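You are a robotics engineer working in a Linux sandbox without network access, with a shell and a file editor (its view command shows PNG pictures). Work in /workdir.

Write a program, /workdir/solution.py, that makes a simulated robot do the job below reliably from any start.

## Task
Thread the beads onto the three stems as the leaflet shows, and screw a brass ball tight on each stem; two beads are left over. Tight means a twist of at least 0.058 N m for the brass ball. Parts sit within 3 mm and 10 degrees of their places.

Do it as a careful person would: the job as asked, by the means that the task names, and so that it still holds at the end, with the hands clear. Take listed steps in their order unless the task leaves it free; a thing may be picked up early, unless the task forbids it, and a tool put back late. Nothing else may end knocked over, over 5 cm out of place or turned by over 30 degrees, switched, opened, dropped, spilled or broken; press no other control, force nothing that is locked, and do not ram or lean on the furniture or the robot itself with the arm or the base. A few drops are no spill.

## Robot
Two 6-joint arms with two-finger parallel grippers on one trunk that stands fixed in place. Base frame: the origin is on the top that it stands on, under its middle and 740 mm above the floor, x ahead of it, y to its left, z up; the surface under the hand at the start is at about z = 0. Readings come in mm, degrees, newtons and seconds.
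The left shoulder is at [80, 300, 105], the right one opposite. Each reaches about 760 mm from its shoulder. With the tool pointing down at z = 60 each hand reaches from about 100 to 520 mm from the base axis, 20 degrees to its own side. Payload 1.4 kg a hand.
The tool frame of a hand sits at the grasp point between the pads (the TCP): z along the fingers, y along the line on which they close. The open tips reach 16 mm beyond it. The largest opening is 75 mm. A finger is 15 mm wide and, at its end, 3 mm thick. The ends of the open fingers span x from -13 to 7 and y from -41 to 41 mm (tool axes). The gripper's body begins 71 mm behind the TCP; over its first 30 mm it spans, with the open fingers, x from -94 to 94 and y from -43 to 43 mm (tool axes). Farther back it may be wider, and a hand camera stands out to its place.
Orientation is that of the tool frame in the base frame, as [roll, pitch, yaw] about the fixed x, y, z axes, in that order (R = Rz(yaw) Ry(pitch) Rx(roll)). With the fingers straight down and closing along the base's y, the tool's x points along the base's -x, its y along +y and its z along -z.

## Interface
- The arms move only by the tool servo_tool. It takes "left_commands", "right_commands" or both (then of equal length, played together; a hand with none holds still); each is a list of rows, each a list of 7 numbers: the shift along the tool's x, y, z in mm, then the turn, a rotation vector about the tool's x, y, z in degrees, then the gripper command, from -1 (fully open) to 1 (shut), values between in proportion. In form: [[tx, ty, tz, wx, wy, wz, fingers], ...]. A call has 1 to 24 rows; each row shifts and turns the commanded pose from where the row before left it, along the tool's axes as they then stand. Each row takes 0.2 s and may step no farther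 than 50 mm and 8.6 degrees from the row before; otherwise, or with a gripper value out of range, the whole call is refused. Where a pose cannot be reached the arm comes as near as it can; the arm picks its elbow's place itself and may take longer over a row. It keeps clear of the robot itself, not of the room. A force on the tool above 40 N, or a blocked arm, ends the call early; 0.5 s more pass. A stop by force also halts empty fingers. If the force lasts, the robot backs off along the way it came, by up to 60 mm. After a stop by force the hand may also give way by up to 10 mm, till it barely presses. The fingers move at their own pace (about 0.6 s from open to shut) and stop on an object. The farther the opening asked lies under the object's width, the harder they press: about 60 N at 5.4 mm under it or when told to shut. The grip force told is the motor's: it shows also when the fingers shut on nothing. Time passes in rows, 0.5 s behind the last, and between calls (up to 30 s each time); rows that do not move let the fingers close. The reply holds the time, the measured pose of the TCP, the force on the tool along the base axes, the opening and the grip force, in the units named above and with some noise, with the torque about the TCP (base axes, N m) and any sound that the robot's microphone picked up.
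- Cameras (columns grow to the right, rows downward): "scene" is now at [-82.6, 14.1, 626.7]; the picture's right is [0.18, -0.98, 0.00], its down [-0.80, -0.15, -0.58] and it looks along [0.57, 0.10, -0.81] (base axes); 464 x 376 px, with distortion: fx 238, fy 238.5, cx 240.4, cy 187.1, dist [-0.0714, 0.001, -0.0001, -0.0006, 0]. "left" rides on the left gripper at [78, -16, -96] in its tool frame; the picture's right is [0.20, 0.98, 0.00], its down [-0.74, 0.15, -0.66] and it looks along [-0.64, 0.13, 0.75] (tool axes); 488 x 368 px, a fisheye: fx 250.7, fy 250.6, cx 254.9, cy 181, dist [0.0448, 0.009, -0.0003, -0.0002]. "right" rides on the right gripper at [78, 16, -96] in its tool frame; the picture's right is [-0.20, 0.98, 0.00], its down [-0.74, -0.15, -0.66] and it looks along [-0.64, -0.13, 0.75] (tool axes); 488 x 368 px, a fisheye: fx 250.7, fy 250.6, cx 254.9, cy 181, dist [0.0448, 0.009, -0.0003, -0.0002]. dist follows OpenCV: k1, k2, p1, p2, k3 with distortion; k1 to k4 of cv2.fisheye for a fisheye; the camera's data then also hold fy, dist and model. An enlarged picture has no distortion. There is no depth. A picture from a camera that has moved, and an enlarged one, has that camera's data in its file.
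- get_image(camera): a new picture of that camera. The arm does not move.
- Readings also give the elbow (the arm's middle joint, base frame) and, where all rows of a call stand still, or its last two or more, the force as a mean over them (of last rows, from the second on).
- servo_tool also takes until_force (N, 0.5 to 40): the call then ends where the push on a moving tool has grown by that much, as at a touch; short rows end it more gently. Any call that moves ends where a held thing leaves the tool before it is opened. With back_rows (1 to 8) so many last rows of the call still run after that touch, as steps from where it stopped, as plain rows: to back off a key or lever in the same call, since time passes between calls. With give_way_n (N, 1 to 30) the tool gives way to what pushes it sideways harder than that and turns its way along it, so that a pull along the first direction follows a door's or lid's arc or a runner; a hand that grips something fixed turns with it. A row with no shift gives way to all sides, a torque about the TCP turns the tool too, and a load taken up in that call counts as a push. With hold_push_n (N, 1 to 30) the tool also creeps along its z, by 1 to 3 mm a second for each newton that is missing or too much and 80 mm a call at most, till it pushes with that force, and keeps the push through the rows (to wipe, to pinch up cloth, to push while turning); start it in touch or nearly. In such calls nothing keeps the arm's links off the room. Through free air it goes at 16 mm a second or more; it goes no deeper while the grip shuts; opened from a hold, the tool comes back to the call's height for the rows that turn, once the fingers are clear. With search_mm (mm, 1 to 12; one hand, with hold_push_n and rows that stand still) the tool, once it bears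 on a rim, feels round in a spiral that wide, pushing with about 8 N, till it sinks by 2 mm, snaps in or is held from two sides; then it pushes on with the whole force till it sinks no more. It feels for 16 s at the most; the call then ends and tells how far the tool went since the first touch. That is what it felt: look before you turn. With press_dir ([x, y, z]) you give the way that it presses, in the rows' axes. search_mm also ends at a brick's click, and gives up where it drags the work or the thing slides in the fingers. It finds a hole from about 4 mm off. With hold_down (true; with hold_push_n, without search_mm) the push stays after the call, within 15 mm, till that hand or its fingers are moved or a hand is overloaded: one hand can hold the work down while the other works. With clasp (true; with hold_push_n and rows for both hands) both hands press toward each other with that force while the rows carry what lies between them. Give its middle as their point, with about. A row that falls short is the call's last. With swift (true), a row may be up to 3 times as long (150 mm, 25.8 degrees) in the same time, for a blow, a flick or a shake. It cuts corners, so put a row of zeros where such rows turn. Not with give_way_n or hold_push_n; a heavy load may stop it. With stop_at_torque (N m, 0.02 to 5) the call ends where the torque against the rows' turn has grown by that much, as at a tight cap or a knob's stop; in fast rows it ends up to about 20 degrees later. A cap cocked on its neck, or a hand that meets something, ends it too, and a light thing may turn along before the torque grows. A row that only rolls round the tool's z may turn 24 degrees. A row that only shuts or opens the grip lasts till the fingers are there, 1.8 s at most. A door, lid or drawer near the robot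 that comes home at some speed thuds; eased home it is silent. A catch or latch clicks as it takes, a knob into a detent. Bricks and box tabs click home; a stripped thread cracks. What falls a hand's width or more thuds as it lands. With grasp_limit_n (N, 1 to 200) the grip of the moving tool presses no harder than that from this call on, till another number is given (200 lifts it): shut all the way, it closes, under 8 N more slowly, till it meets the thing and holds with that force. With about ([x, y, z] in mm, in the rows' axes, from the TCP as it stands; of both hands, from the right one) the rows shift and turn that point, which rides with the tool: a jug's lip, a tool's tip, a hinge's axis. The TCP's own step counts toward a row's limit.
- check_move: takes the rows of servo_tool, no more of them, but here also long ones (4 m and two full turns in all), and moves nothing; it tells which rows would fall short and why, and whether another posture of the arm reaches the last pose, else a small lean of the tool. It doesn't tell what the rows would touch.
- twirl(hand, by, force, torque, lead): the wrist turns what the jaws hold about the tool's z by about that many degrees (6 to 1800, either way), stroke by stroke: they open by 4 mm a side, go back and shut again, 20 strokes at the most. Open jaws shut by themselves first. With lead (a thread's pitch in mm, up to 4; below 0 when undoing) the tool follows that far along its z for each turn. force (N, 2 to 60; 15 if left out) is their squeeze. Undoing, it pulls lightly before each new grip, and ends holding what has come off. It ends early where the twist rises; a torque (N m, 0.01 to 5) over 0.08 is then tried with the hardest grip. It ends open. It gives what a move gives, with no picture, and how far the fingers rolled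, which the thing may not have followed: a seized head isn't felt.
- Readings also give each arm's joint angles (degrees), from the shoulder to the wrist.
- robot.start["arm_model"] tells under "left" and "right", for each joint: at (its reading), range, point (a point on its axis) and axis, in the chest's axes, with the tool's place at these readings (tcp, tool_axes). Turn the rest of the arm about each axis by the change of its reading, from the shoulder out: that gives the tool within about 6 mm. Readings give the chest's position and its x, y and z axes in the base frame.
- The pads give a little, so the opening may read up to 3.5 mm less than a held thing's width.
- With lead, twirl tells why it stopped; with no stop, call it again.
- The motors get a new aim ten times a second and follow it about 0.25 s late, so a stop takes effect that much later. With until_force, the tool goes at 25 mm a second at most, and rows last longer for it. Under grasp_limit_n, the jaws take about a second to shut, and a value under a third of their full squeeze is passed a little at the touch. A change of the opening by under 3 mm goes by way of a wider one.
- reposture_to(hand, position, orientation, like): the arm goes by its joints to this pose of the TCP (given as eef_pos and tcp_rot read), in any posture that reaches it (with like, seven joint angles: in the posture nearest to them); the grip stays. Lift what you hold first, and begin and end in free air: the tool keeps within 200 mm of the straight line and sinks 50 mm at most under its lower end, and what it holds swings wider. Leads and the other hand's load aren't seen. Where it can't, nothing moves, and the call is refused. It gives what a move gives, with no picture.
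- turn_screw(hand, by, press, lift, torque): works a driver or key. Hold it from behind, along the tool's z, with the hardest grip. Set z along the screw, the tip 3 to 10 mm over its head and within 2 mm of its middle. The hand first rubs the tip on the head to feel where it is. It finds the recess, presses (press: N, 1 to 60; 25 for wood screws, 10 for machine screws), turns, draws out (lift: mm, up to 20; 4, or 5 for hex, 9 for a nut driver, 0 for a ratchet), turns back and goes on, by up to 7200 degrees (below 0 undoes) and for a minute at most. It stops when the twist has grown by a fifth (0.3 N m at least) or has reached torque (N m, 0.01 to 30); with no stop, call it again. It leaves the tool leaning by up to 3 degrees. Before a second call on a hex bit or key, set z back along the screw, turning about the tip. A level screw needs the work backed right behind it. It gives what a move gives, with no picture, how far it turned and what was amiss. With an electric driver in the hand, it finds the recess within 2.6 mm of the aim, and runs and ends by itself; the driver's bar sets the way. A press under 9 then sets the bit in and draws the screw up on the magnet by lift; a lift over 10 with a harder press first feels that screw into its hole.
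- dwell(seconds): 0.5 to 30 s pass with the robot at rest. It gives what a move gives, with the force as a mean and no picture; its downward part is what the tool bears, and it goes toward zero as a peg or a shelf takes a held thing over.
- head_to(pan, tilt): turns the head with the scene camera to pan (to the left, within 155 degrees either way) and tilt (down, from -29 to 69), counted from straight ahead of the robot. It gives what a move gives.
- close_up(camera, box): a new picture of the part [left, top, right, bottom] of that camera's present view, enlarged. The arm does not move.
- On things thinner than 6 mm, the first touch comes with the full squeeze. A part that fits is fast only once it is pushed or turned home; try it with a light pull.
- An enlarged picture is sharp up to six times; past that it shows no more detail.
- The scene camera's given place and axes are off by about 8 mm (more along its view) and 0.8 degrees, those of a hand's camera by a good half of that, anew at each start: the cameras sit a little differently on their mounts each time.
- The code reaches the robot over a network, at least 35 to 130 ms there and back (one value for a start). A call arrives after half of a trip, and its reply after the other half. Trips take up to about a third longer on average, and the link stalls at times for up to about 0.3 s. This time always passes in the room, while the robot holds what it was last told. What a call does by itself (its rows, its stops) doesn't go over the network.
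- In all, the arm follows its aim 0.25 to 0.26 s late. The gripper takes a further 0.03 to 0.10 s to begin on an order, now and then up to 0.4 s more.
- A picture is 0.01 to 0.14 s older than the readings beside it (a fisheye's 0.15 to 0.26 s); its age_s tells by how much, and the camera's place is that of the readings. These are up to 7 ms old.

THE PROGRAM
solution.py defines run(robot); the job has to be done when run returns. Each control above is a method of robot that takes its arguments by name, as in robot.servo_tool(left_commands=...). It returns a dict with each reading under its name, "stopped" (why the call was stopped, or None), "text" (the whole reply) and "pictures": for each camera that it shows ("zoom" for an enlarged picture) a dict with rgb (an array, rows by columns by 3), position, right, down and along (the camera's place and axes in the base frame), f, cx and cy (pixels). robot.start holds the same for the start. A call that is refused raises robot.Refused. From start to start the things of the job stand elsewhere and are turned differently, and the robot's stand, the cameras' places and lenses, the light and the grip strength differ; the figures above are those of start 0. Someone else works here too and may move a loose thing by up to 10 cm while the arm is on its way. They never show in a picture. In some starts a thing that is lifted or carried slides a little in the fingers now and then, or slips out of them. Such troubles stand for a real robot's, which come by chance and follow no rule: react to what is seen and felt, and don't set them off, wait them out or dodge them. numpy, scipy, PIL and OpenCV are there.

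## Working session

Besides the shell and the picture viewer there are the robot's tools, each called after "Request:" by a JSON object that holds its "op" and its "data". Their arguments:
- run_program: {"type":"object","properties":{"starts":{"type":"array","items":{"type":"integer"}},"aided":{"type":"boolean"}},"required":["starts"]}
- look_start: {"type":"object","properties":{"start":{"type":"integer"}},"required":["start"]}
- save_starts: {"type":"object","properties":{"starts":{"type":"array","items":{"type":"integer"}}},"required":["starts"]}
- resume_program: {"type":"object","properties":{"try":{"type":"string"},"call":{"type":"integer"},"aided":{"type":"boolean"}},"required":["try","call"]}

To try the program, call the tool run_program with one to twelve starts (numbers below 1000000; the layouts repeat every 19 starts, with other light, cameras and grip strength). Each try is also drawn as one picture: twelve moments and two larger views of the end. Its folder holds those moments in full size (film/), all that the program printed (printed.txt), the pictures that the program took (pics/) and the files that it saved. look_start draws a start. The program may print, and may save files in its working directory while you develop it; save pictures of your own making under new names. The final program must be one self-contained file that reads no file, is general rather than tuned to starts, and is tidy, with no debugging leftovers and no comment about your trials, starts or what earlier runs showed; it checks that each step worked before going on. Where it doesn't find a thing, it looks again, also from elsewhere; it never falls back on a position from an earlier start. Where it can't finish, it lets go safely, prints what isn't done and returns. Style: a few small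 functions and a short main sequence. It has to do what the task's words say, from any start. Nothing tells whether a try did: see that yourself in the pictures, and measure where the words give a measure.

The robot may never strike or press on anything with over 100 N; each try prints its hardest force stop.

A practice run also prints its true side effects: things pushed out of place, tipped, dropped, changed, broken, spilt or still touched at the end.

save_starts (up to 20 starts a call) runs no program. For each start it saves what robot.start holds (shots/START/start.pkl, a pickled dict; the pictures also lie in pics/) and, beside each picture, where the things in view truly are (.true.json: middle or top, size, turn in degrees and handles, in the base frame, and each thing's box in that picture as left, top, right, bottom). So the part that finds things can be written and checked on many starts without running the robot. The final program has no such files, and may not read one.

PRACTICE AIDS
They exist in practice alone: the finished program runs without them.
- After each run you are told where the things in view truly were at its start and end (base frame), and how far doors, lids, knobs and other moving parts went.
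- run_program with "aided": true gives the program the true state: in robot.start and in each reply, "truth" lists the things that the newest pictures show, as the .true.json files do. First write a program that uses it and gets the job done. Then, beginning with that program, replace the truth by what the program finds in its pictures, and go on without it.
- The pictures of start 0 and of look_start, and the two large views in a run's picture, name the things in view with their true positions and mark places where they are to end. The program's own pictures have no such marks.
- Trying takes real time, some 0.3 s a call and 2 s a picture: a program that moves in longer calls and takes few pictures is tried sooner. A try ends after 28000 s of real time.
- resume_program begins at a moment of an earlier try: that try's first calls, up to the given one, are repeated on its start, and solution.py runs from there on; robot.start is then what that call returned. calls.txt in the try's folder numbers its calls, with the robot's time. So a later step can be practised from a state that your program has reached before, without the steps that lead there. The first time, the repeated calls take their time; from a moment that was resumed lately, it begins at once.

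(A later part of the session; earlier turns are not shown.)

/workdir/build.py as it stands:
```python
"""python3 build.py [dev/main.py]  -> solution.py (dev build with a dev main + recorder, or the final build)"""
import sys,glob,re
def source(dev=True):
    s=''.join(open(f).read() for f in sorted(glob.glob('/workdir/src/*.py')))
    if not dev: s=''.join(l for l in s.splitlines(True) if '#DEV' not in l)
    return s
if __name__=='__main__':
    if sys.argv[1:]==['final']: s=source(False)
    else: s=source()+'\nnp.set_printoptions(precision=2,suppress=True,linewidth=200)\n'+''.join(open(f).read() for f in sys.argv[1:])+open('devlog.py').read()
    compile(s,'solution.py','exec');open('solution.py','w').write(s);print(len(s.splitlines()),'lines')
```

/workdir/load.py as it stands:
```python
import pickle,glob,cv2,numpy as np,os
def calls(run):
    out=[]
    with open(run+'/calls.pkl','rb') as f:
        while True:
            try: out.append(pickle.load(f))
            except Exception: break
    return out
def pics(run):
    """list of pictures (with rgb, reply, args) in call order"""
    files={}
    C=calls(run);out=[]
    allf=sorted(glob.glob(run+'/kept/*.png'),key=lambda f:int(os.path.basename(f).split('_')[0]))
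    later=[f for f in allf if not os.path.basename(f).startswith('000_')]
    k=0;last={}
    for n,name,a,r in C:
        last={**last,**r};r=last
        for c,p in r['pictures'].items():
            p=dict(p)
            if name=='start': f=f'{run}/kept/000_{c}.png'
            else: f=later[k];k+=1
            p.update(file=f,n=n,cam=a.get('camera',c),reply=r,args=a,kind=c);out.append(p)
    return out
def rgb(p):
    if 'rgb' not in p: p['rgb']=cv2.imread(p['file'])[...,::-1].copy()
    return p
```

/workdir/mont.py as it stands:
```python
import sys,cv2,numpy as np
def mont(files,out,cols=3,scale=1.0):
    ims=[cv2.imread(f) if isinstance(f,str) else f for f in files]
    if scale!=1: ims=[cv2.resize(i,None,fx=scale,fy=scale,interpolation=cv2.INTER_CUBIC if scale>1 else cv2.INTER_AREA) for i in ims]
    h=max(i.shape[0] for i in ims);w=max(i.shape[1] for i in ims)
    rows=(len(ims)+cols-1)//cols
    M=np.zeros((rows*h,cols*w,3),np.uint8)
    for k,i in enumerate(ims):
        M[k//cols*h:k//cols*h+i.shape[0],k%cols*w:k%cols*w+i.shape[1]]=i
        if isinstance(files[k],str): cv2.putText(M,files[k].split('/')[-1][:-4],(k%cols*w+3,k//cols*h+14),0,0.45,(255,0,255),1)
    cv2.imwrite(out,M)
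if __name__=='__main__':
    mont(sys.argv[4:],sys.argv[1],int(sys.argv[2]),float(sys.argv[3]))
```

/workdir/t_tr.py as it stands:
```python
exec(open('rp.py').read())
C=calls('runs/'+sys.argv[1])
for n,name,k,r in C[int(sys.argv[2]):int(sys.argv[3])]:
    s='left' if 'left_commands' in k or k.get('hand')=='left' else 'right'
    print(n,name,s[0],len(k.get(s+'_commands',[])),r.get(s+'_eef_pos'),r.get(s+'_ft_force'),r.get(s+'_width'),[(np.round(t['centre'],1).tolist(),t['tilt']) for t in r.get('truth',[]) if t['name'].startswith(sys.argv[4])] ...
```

View /workdir/runs/032_start215/fits/017_plan.jpg

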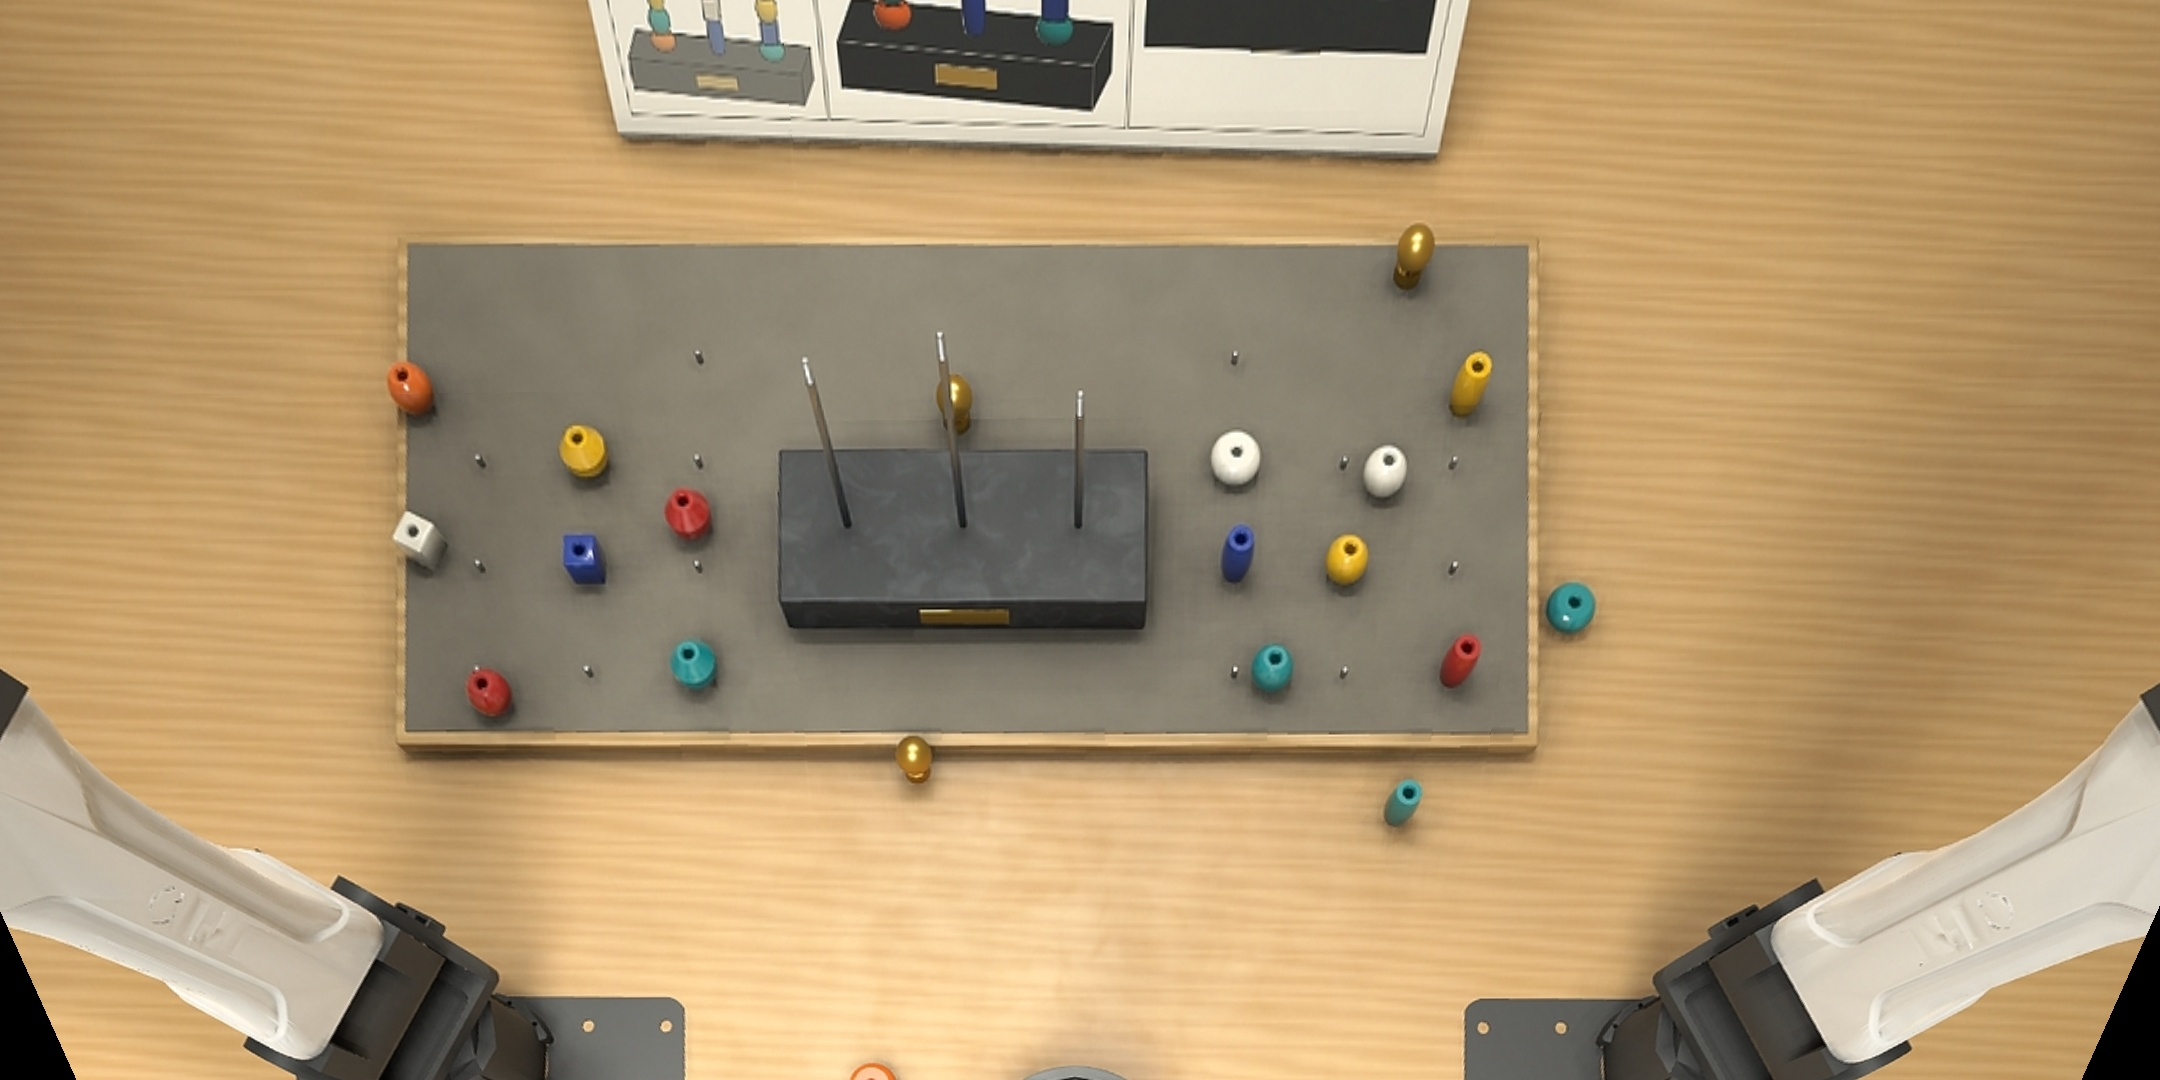

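```bash
cd /workdir && ls runs/032_start215/film runs/032_start215/kept | head -40; python3 t_tr.py 032_start215 58 76 'orange disc'; cat runs/032_start215/printed.txt | tail -30 | cut -c1-300
```

```text
runs/032_start215/film:
00_0s.png
01_63s.png
02_118s.png
03_177s.png
04_308s.png
05_471s.png
06_715s.png
07_881s.png
08_1070s.png
09_1225s.png
10_1406s.png
11_1684s.png

runs/032_start215/kept:
000_left.json
000_left.png
000_right.json
000_right.png
000_scene.json
000_scene.png
007_scene.json
007_scene.png
008_zoom.json
008_zoom.png
009_zoom.json
009_zoom.png
010_zoom.json
010_zoom.png
011_zoom.json
011_zoom.png
012_zoom.json
012_zoom.png
013_zoom.json
013_zoom.png
014_zoom.json
014_zoom.png
021_zoom.json
021_zoom.png
023_zoom.json
58 servo_tool r 4 [195.6, -542.2, 225.3] [2.8, -4.6, 3.4] 50.2 [([109.0, 144.0, 6.0], 0)]
59 check_move l 21 None None None [([109.0, 144.0, 6.0], 0)]
60 check_move l 22 None None None [([109.0, 144.0, 6.0], 0)]
61 servo_tool l 1 [189.4, 531.8, 218.3] [1.3, 3.5, 3.4] 38.8 [([109.0, 144.0, 6.0], 0)]
62 reposture_to l 0 [189.0, 532.1, 218.2] [-0.2, 0.2, 0.2] 38.8 [([109.0, 144.0, 6.0], 0)]
63 servo_tool l 17 [108.0, 106.9, 66.7] [2.4, -5.1, 2.0] 38.8 [([109.0, 144.0, 6.0], 0)]
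64 servo_tool l 8 [104.0, 145.1, 69.5] [-2.8, -4.5, 2.6] 38.8 [([109.0, 144.0, 6.0], 0)]
65 close_up r 0 None None None [([109.0, 144.0, 6.0], 0)]
66 check_move l 22 None None None [([109.0, 144.0, 6.0], 0)]
67 servo_tool l 8 [102.9, 145.5, 69.6] [1.6, -2.8, 2.7] 38.8 [([109.0, 144.0, 6.0], 0)]
68 servo_tool l 10 [107.7, 145.8, 24.9] [-3.3, -0.7, 3.3] 38.8 [([48.0, 103.0, 6.0], 0)]
69 servo_tool l 4 [108.0, 143.9, 20.4] [-1.4, -0.5, 4.3] 38.8 [([48.0, 103.0, 6.0], 0)]
70 servo_tool l 1 [107.4, 144.6, 18.5] [-1.7, -1.9, 3.4] 0.6 [([48.0, 103.0, 6.0], 0)]
71 servo_tool l 1 [107.5, 144.5, 18.7] [-0.6, 0.0, 0.0] 38.9 [([48.0, 103.0, 6.0], 0)]
72 servo_tool l 9 [107.3, 145.1, 47.8] [0.6, 0.4, -4.5] 38.9 [([48.0, 103.0, 6.0], 0)]
73 reposture_to l 0 [107.4, 145.1, 47.7] [-1.0, -0.6, -0.5] 38.9 [([48.0, 103.0, 6.0], 0)]
74 servo_tool l 2 [114.6, 103.5, 46.8] [1.9, 4.0, -1.8] 38.9 [([48.0, 103.0, 6.0], 0)]
75 servo_tool l 23 [194.7, 536.1, 218.8] [-1.4, -4.4, -4.3] 38.9 [([48.0, 103.0, 6.0], 0)]
0 the fingers didn't close on the disc
0 no orange disc is to be seen
0 no orange disc is to be seen
0 no orange disc is to be seen
0 no orange disc is to be seen
0 no orange disc is to be seen
1 orange disc is not on the left stem
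1 teal round is not on the left stem
1 yellow barrel is not on the left stem
1 white round is not on the left stem
1 red double-cone is not on the left stem
1 blue barrel is not on the middle stem
1 white cube is not on the middle stem
1 red round is not on the middle stem
1 teal barrel is not on the middle stem
1 yellow double-cone is not on the middle stem
1 teal disc is not on the right stem
1 blue cube is not on the right stem
1 yellow round is not on the right stem
1 white disc is not on the right stem
1 orange round is not on the right stem
1 brass ball is not on the right stem
1 brass ball is not tight on the right stem
1 brass ball is not on the left stem
1 brass ball is not tight on the left stem
1 brass ball is not on the middle stem
1 brass ball is not tight on the middle stem
real s 1874 00:42:27
```

```bash
cd /workdir && ls runs/032_start215/kept | tail -20; ls runs/032_start215/pics | grep scene | head; cat rp.py; cat t_spot.py; cat t_all.py; cat dev/state.py; cat dev/m1.py; cat dev/m2.py
```

```text
709_zoom.json
709_zoom.png
716_zoom.json
716_zoom.png
723_zoom.json
723_zoom.png
730_zoom.json
730_zoom.png
737_zoom.json
737_zoom.png
746_zoom.json
746_zoom.png
754_zoom.json
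754_zoom.png
761_zoom.json
761_zoom.png
770_zoom.json
770_zoom.png
777_zoom.json
777_zoom.png
000_scene.json
000_scene.png
007_scene.json
007_scene.png
092_scene.json
092_scene.png
112_scene.json
112_scene.png
239_scene.json
239_scene.png
"""replay helpers: L=looks_of(run); arm,table=world_of(run,L[i])"""
exec(open('data.py').read())
def looks_of(run):
    out=[]
    with open(run+'/looks.pkl','rb') as f:
        while True:
            try: out.append(pickle.load(f))
            except Exception: return out
_P={}
def world_of(run,l):
    if run not in _P: _P[run]=(calls(run)[0][3],{p['n']:p for p in pics(run) if p['kind']=='zoom'})
    start,P=_P[run];pic=rgb(P[l['n']])
    class R:
        def close_up(**k): return {'pictures':{'zoom':pic}}
    for c,p in start['pictures'].items(): p['rgb']=np.zeros((376,464,3) if c=='scene' else (368,488,3),np.uint8)
    R.start=start;a=Arm(R,l['side']);a.q,a.errors,a.width=l['q'],l['errors'],l['width']
    t=Table();t.base,t.board=l['base'],l['board'];t.eye=frame([-80,0,626]);t.stacks=[[Thing(*x) for x in s] for s in l.get('stacks',[[],[],[]])];return a,t,pic
def state_of(run,tag):
    d=pickle.load(open(f'{run}/states/{tag}.pkl','rb'));start=calls(run)[0][3]
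    for c,p in start['pictures'].items(): p['rgb']=np.zeros((376,464,3) if c=='scene' else (368,488,3),np.uint8)
    class R: pass
    R.start=start;arms=[Arm(R,s) for s in('left','right')];t=Table()
    for a,x in zip(arms,d['arms']):
        for k,v in x.items(): setattr(a,k,v if k!='held' else v and Thing(*v))
    for k,v in d['table'].items(): setattr(t,k,v)
    t.stacks=[[Thing(*x) for x in s] for s in d['stacks']];t.sightings=[[Thing(*x) for x in s] for s in d['sightings']]
    return arms,t
exec(open('rp.py').read())
for run in sorted(glob.glob('runs/02[89]_*')):
    try: arms,t=state_of(run,'0_0')
    except Exception: continue
    print(run,int(run.split('start')[1])%19,t.base[:2,3].round(),[(free_spot(a,t),cdist(COLUMNS[:,:2],[free_spot(a,t)[:2]]).round().ravel()) for a in arms])
exec(open('rp.py').read())
arms,t=state_of('runs/'+sys.argv[1],sys.argv[2]);th=t.loose(tuple(sys.argv[3:5]))[0];t0=time.time()
print(th.centre,'in base',apply(inv(t.base),th.centre),t.base[:3,3],[a.errors[FOOT] for a in arms])
W=list(plans([arms],t,th,int(sys.argv[5])));print(len(W),time.time()-t0)
print(' '.join(f"{w.arm.side[0]}{d}({yaw_of(w.tool):.0f},{lean_of(w.tool):.0f})"+(f"~{w.lack:.1f}" if w.lack else '') for w,d in W[:int((sys.argv[6:] or [400])[0])]))
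import pickle,base64
W={'n':0}
def dump_state(arms,table,tag,**extra):
    d=dict(n=REC.n,arms=[{**{k:getattr(a,k) for k in ('errors','spread','aim','grip','q','width')},'held':a.held and (a.held.kind,a.held.pose)} for a in arms],
        table={k:getattr(table,k) for k in ('base','board','leaflet','eye')},stacks=[[(t.kind,t.pose) for t in s] for s in table.stacks],
        sightings=[[(t.kind,t.pose,t.score) for t in s] for s in table.sightings],base0=table.board,**extra)
    import os;os.makedirs('states',exist_ok=True);pickle.dump(d,open(f'states/{tag}.pkl','wb'))
def STEP(arms,table,step,what,again):
    W['table']=table;W['n']+=not again;tag=f"{W['n']-2}_{again}"
    print('STEP',tag,step.__name__,what,'t',max(a.reply['time'] for a in arms),'call',REC.n,_t.strftime('%H:%M:%S'));dump_state(arms,table,tag)
    W['fails']=W.get('fails',0)+bool(again)
    if W['fails']>W.get('most',99): raise RuntimeError('too many setbacks')
def true_place(kind,near):
    B0=W['table'].board;b=B0[:3,3];B=np.array([min((315,265),key=lambda x:abs(x-b[0])),min((55,5,-45,-95,-145),key=lambda y:abs(y-b[1])),0.])
    T=[(apply(B0,np.array(t['centre'])-B+3.5*UP*(kind==BALL)),t) for t in REC.truth if t['name'].startswith(' '.join(kind))]
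    T=[t for t in T if norm(t[0]-near)<25]
    return T[0] if T else (None,None)
def CHECK(arm,thing,what,prior):
    F=arm.tool() if what=='hand' else np.eye(4);at=apply(F,thing.centre);t,full=true_place(thing.kind,at);way=unit(at-arm.camera()[:3,3]);tb=W['table']
    pickle.dump(dict(what=what,n=REC.n,side=arm.side,kind=thing.kind,pose=thing.pose,score=thing.score,truth=t,full=full,q=arm.q,tool=arm.tool(),errors=arm.errors,width=arm.width,prior=(prior.kind,prior.pose),shown=len(SHOWN),stacks=[[(x.kind,x.pose) for x in s] for s in tb.stacks],base=tb.base,board=tb.board),open('looks.pkl','ab'))
    if t is None: return
    d=(t-at)@way;print('   TRUE',what,thing.kind,'depth',round(d,1),'across',t-at-d*way,'tilt',full['tilt'],round(angle((F@thing.pose)[:3,2],UP)))
W['most']=14
W['most']=14
def only_fetch(arms,table,again,kind,stem):
    arm=fetch(arms,table,kind,stem);print('FETCHED')
    set_down(arms,arm,table)
def run(robot):
    arms,table=[Arm(robot,side) for side in("left","right")],Table()
    persist(arms,table,get_ready)
    def hard(t):
        b=apply(inv(table.base),t.centre)
        return min(norm(t.centre[:2]-a.points[0,:2]) for a in arms)<150 or 0<b[0]<85 and abs(b[1])<90 or t.shape=='barrel' and abs(t.pose[2,2])<.5
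    steps=[(put_on_stem,k,s) for s in range(3) for k in STACKS[s] if any(hard(t) for t in table.loose(k))]
    balls=[t.centre.copy() for t in table.loose(BALL)];easy=[t.centre.copy() for t in table.loose(BALL) if not hard(t)]
    _b.print('hard',[s[1] for s in steps],len(balls),len(easy))
    if len(easy)<3:
        loose=table.loose
        table.loose=lambda kind:[t for t in loose(kind) if kind!=BALL or all(norm(t.centre-e)>25 for e in easy)]
        steps.append((only_fetch,BALL,1))
    for s in steps:
        if not persist(arms,table,*s): _b.print('FAILED',s[1])
    persist(arms,table,stand_clear)
```

```bash
cd /workdir && python3 -c "
import cv2
im=cv2.imread('runs/032_start215/pics/092_scene.png');cv2.imwrite('v/a.png',cv2.resize(im,None,fx=3,fy=3,interpolation=cv2.INTER_CUBIC))"; cat runs/032_start215/pics/092_scene.json; cat data.py
```

```text
{"position": [-85.6, 0.1, 621.9], "right": [0.0012, -1.0, 0.0], "down": [-0.8485, -0.001, -0.5292], "along": [0.5292, 0.0006, -0.8485], "f": 224.8, "cx": 240.4, "cy": 187.1, "fy": 225.3, "dist": [-0.0714, 0.001, -0.0001, -0.0006, 0], "model": "radial", "age_s": 0.044}from load import *
from mont import mont
import build,time,sys
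exec(build.source());np.set_printoptions(precision=2,suppress=True,linewidth=200)
def looks():
    out=[]
    for run in sorted(glob.glob('runs/015*')):
        T=[eval(l) for l in open(run+'/log.txt') if l.startswith('{')]
        P=[p for p in pics(run) if p['kind']=='zoom' and p['cam']!='scene'][2:]
        out+=[(rgb(p),t) for p,t in zip(P,T)]
    return out
def tiles(run): return [rgb(p) for p in pics(run) if p['kind']=='zoom' and p['cam']=='scene']
```

View /workdir/v/a.png

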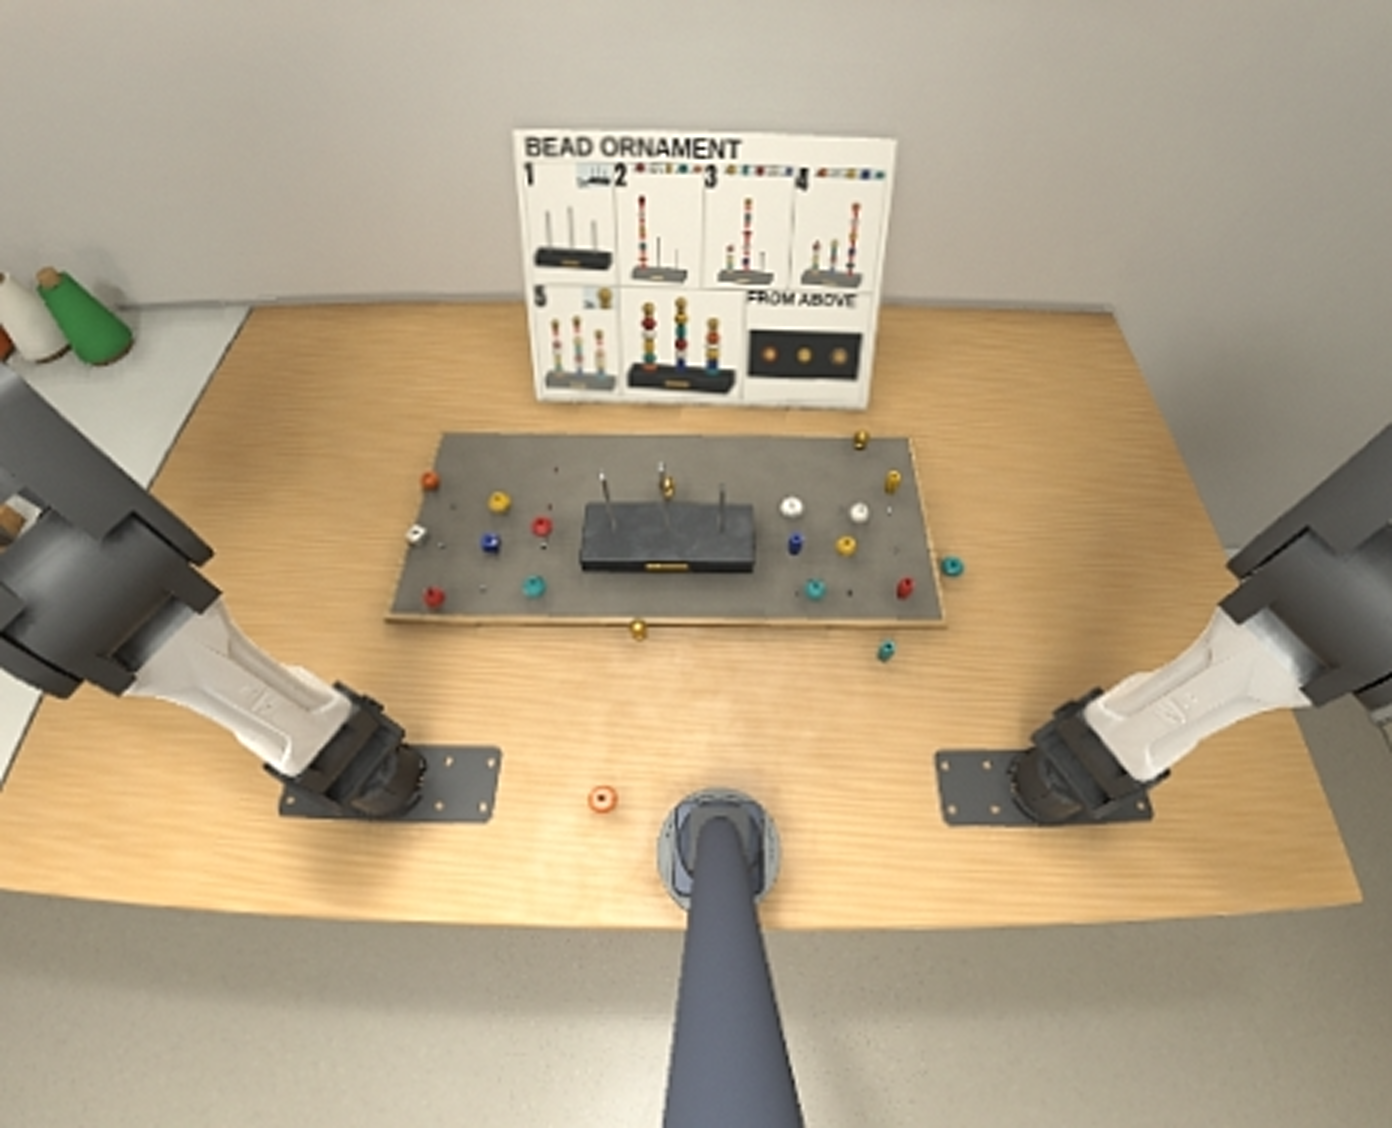

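```bash
cd /workdir && ls dev; grep -n "STEP" runs/032_start221/log.txt | sed -n 7,13p; awk '/STEP 6_0/,/STEP 8_0/' runs/032_start221/log.txt | grep -v "nudge\|fit.*base" | cut -c1-220; grep -h "route" runs/032_*/log.txt
```

```text
_resume.py
b1.py
b2.py
common.py
e1.py
e2.py
e3.py
e4.py
e5.py
e6.py
e_things_old.py
m1.py
m2.py
probe.py
state.py
174:STEP 5_0 put_on_stem (('blue', 'barrel'), 1) t 367.6 call 228 00:20:33
201:STEP 6_0 put_on_stem (('white', 'cube'), 1) t 418.0 call 258 00:21:51
220:STEP 6_1 put_on_stem (('white', 'cube'), 1) t 446.3 call 276 00:22:31
257:STEP 7_0 put_on_stem (('red', 'round'), 1) t 537.6 call 334 00:25:03
315:STEP 7_1 put_on_stem (('red', 'round'), 1) t 626.2 call 393 00:27:07
356:STEP 8_0 put_on_stem (('teal', 'barrel'), 1) t 730.4 call 460 00:29:13
386:STEP 9_0 put_on_stem (('yellow', 'double-cone'), 1) t 772.6 call 491 00:30:11
STEP 6_0 put_on_stem (('white', 'cube'), 1) t 418.0 call 258 00:21:51
   route [(-6, -6), (-5, -5), (-6, -6), (-58, -58), (-19, -19), (-7, -7), (-4, -4), (2, 2)]
  plan [309.63 195.79  19.9 ] 0 right 12.5 [86. 30.] [ 1.5  0.  11.6] 29.8 [0. 0. 0.] lack 0
   route [(-6, -6), (-5, -5), (-6, -6), (-58, -58), (-19, -19), (-7, -7), (-4, -4), (2, 2)]
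   fit 60 look 2 [-4.13  3.41  4.44] 0 [('white cube', 76), ('white disc', 9)]
   TRUE look ('white', 'cube') depth 0.0 across [ 2.68 -3.82 -4.32] tilt 0 0
  plan [309.6  195.77  19.9 ] 0 right 7.7 [91. 30.] [ 1.5  0.  11.6] 29.8 [-4.1   3.43  4.44] lack 0
   shut cube 15.8 17.4
   TRUE hand ('white', 'cube') depth 1.2 across [-1.01 -1.76 -4.07] tilt 1 1
   fit 61 in hand 48 [1.73 0.09 9.71] moved [ 0.02  0.11 -1.79] 0.4
  hover [ 0. 29.]
   route [(0, 0), (0, 0), (-18, -18), (-14, -14), (-15, -15), (-16, -16), (-1, -1), (0, 0)]
Setback: there is no clear way to a pose
STEP 6_1 put_on_stem (('white', 'cube'), 1) t 446.3 call 276 00:22:31
   route [(-4, -4), (-4, -4), (-22, -22), (-17, -17), (-17, -17), (-17, -17), (-9, -9), (1, 1)]
survey [315.71 -49.55   0.  ] [0.   0.   0.11] 14 [(('blue', 'cube'), array([309., 140.,  20.]), 50, 0), (('teal', 'disc'), array([ 309., -294.,   17.]), 36, 0), (('teal', 'double-cone'), array([256.,  85.,  21.]), 53, 0
  set down [145. -60.   0.] 0 [110.  29.]
   fit 64 on stem -17 [-2.62  1.71 -3.72]
   fit 65 on stem 12 [-10.1    2.78   4.64]
  plan [145.  -60.    7.9] 0 right 8.8 [90. 25.] [ 1.5  0.  11.6] 29.8 [0. 0. 0.] lack 0
   fit 66 look 1 [ 0.63 -1.16  0.9 ] 1 [('white cube', 80), ('white disc', 16)]
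   TRUE look ('white', 'cube') depth -1.9 across [ 2.32 -2.38 -2.11] tilt 0 1
  plan [145.16 -60.33   7.9 ] 0 right 4.3 [110.  25.] [ 1.5  0.  11.6] 29.8 [ 0.48 -0.83  0.9 ] lack 0
   shut cube 16.0 18.0
   TRUE hand ('white', 'cube') depth -1.4 across [ 0.08 -1.1  -1.94] tilt 0 0
   fit 67 in hand 50 [ 0.37  0.   10.43] moved [-0.49  0.07 -0.95] 0.6
  hover [ 0. 25.]
   TRUE hand ('white', 'cube') depth 1.3 across [ 0.11 -0.55  0.35] tilt 1 1
   fit 70 in hand 45 [1.72 0.34 8.91] moved [ 1.35  0.34 -1.52] 1.2
   tilt 1.2 gap 9.1
   lowered 0.032550568217089904 0.0561975352760673
   lowered 0.032550568217089904 0.0561975352760673
   TRUE hand ('white', 'cube') depth 0.6 across [ 0.47 -0.49  0.94] tilt 4 5
   fit 71 in hand 43 [0.89 0.2  9.84] moved [-0.83 -0.14  0.94] 2.3
   threaded [ -0.52   0.11 -14.49] 4.9
   fit 72 on stem 71 [-0.1  -0.68 -0.53]
STEP 7_0 put_on_stem (('red', 'round'), 1) t 537.6 call 334 00:25:03
  plan [207.21 228.75   8.7 ] 0 left 9.3 [-0. 25.] [ 1.5  0.  10.3] 34.6 [0. 0. 0.] lack 0
   fit 73 look 1 [-4.34  0.9  -0.  ] 1 [('red round', 71), ('red barrel', 21)]
   TRUE look ('red', 'round') depth 2.1 across [ 1.71 -1.63  1.69] tilt 0 1
  plan [207.16 228.71   8.7 ] 0 left 4.9 [ 3. 25.] [ 0.   0.  11.6] 34.6 [-4.29  0.94 -0.  ] lack 0
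   shut round 19.8 13.3
   TRUE hand ('red', 'round') depth 0.9 across [ 0.33 -0.43  0.47] tilt 2 3
   fit 74 in hand 60 [-1.5   0.28 11.49] moved [-1.73  0.06  0.05] 3.2
  hover [-30.  26.]
   TRUE hand ('red', 'round') depth -1.4 across [0.1  0.22 0.01] tilt 1 0
   fit 77 in hand 71 [-2.46  0.3  12.54] moved [-0.96  0.02  1.05] 0.7
   tilt 0.3 gap 6.3
   lowered 11.246675283414277 1.6287280393248795
   lowered 11.246675283414277 1.6287280393248795
   TRUE hand ('red', 'round') depth -0.6 across [ 0.28 -0.95  1.11] tilt 2 2
   fit 78 in hand 71 [-1.58  0.22 11.46] moved [ 0.88 -0.09 -1.08] 0.4
   threaded [-2.03  0.84 -2.12] 1.7
  hover [-30.  26.]
   TRUE hand ('red', 'round') depth 0.1 across [-0.28 -0.41 -0.18] tilt 1 0
   fit 81 in hand 68 [-1.56  0.28 11.45] moved [ 0.03  0.06 -0.02] 0.2
   tilt 0.4 gap 6.3
   lowered 11.589131602922208 1.6155900296445196
   lowered 11.589131602922208 1.6155900296445196
   TRUE hand ('red', 'round') depth -2.1 across [0.96 0.65 1.09] tilt 2 2
   fit 82 in hand 71 [-2.25  0.3  12.2 ] moved [-0.69  0.02  0.76] 0.6
   threaded [-1.51  0.78 -2.83] 1.7
  hover [-30.  25.]
   TRUE hand ('red', 'round') depth 0.1 across [-0.12 -0.35  0.04] tilt 1 1
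   fit 85 in hand 72 [-1.35  0.18 11.16] moved [ 0.9  -0.12 -1.05] 0.1
   tilt 0.6 gap 6.0
   lowered 5.324958292308793 0.5538943804057317
   lowered 4.922831531428983 1.2052367890180578
   TRUE hand ('red', 'round') depth -0.0 across [ 1.1  -0.11  1.84] tilt 28 29
   fit 86 in hand 25 [-1.17  0.16 10.51] moved [ 0.18 -0.02 -0.65] 26.7
   threaded [-1.54  0.41 -7.5 ] 28.6
Setback: the red round doesn't go onto its stem
STEP 7_1 put_on_stem (('red', 'round'), 1) t 626.2 call 393 00:27:07
survey [315.83 -49.66   0.  ] [0.   0.   0.13] 12 [(('blue', 'cube'), array([309., 141.,  20.]), 41, 0), (('teal', 'disc'), array([ 309., -294.,   17.]), 36, 0), (('teal', 'double-cone'), array([256.,  85.,  21.]), 53, 0
  set down [145.  45.   0.] 24 [-99.  28.]
   fit 89 on stem -26 [ 0.81  2.09 -5.73]
   fit 90 on stem -24 [ 3.39 -3.81  0.92]
  plan [145.   45.    8.7] 0 right 8.1 [80. 25.] [ 1.5  0.  10.3] 34.6 [0. 0. 0.] lack 0
   fit 91 look 2 [0.81 8.84 1.29] 0 [('red round', 79), ('red barrel', 29)]
   TRUE look ('red', 'round') depth -2.8 across [ 3.38 -3.75 -2.82] tilt 0 0
  plan [145.03  45.4    8.7 ] 0 right 3.4 [80. 25.] [ 1.5  0.  10.3] 34.6 [0.78 8.44 1.29] lack 0
   shut round 20.0 14.8
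   TRUE hand ('red', 'round') depth 0.1 across [ 0.08 -1.9  -3.03] tilt 0 1
   fit 92 in hand 83 [3.02 0.01 8.06] moved [ 1.8   0.38 -2.69] 0.9
  hover [20. 24.]
   TRUE hand ('red', 'round') depth 0.8 across [-0.02  0.09  0.  ] tilt 1 0
   fit 95 in hand 74 [3.37 0.07 7.58] moved [ 0.35  0.06 -0.49] 0.1
   tilt 0.3 gap 6.4
   lowered 2.951508399907027 0.5158634766472999
   lowered -0.34972988498040536 0.4773315280331063
   TRUE hand ('red', 'round') depth 0.8 across [ 0.48 -1.03  0.48] tilt 4 4
   fit 96 in hand 72 [2.99 0.06 8.11] moved [-0.38 -0.01  0.53] 0.5
   threaded [ -0.74   0.61 -14.71] 4.0
   fit 97 on stem 58 [-0.6   0.61 -0.79]
STEP 8_0 put_on_stem (('teal', 'barrel'), 1) t 730.4 call 460 00:29:13
   route [(7, 7), (7, 7), (7, 7), (7, 7), (3, 3), (-26, -26), (-21, -21), (-6, -6)]
   route [(6, 6), (6, 6), (-7, -7), (-99, -99), (-40, -40), (-23, -23), (-10, -10), (-7, -7)]
   route [(6, 6), (6, 6), (-11, -11), (-99, -99), (-39, -39), (-22, -22), (-10, -10), (-7, -7)]
   route [(2, 2), (2, 2), (1, 1), (-67, -67), (-24, -24), (-7, -7), (-3, -3), (2, 2)]
   route [(-6, -6), (-3, -3), (-2, -2), (-51, -51), (-17, -17), (-9, -9), (1, 1), (5, 5)]
   route [(-6, -6), (-5, -5), (-6, -6), (-58, -58), (-19, -19), (-7, -7), (-4, -4), (2, 2)]
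   route [(-6, -6), (-5, -5), (-6, -6), (-58, -58), (-19, -19), (-7, -7), (-4, -4), (2, 2)]
   route [(0, 0), (0, 0), (-18, -18), (-14, -14), (-15, -15), (-16, -16), (-1, -1), (0, 0)]
   route [(-4, -4), (-4, -4), (-22, -22), (-17, -17), (-17, -17), (-17, -17), (-9, -9), (1, 1)]
```

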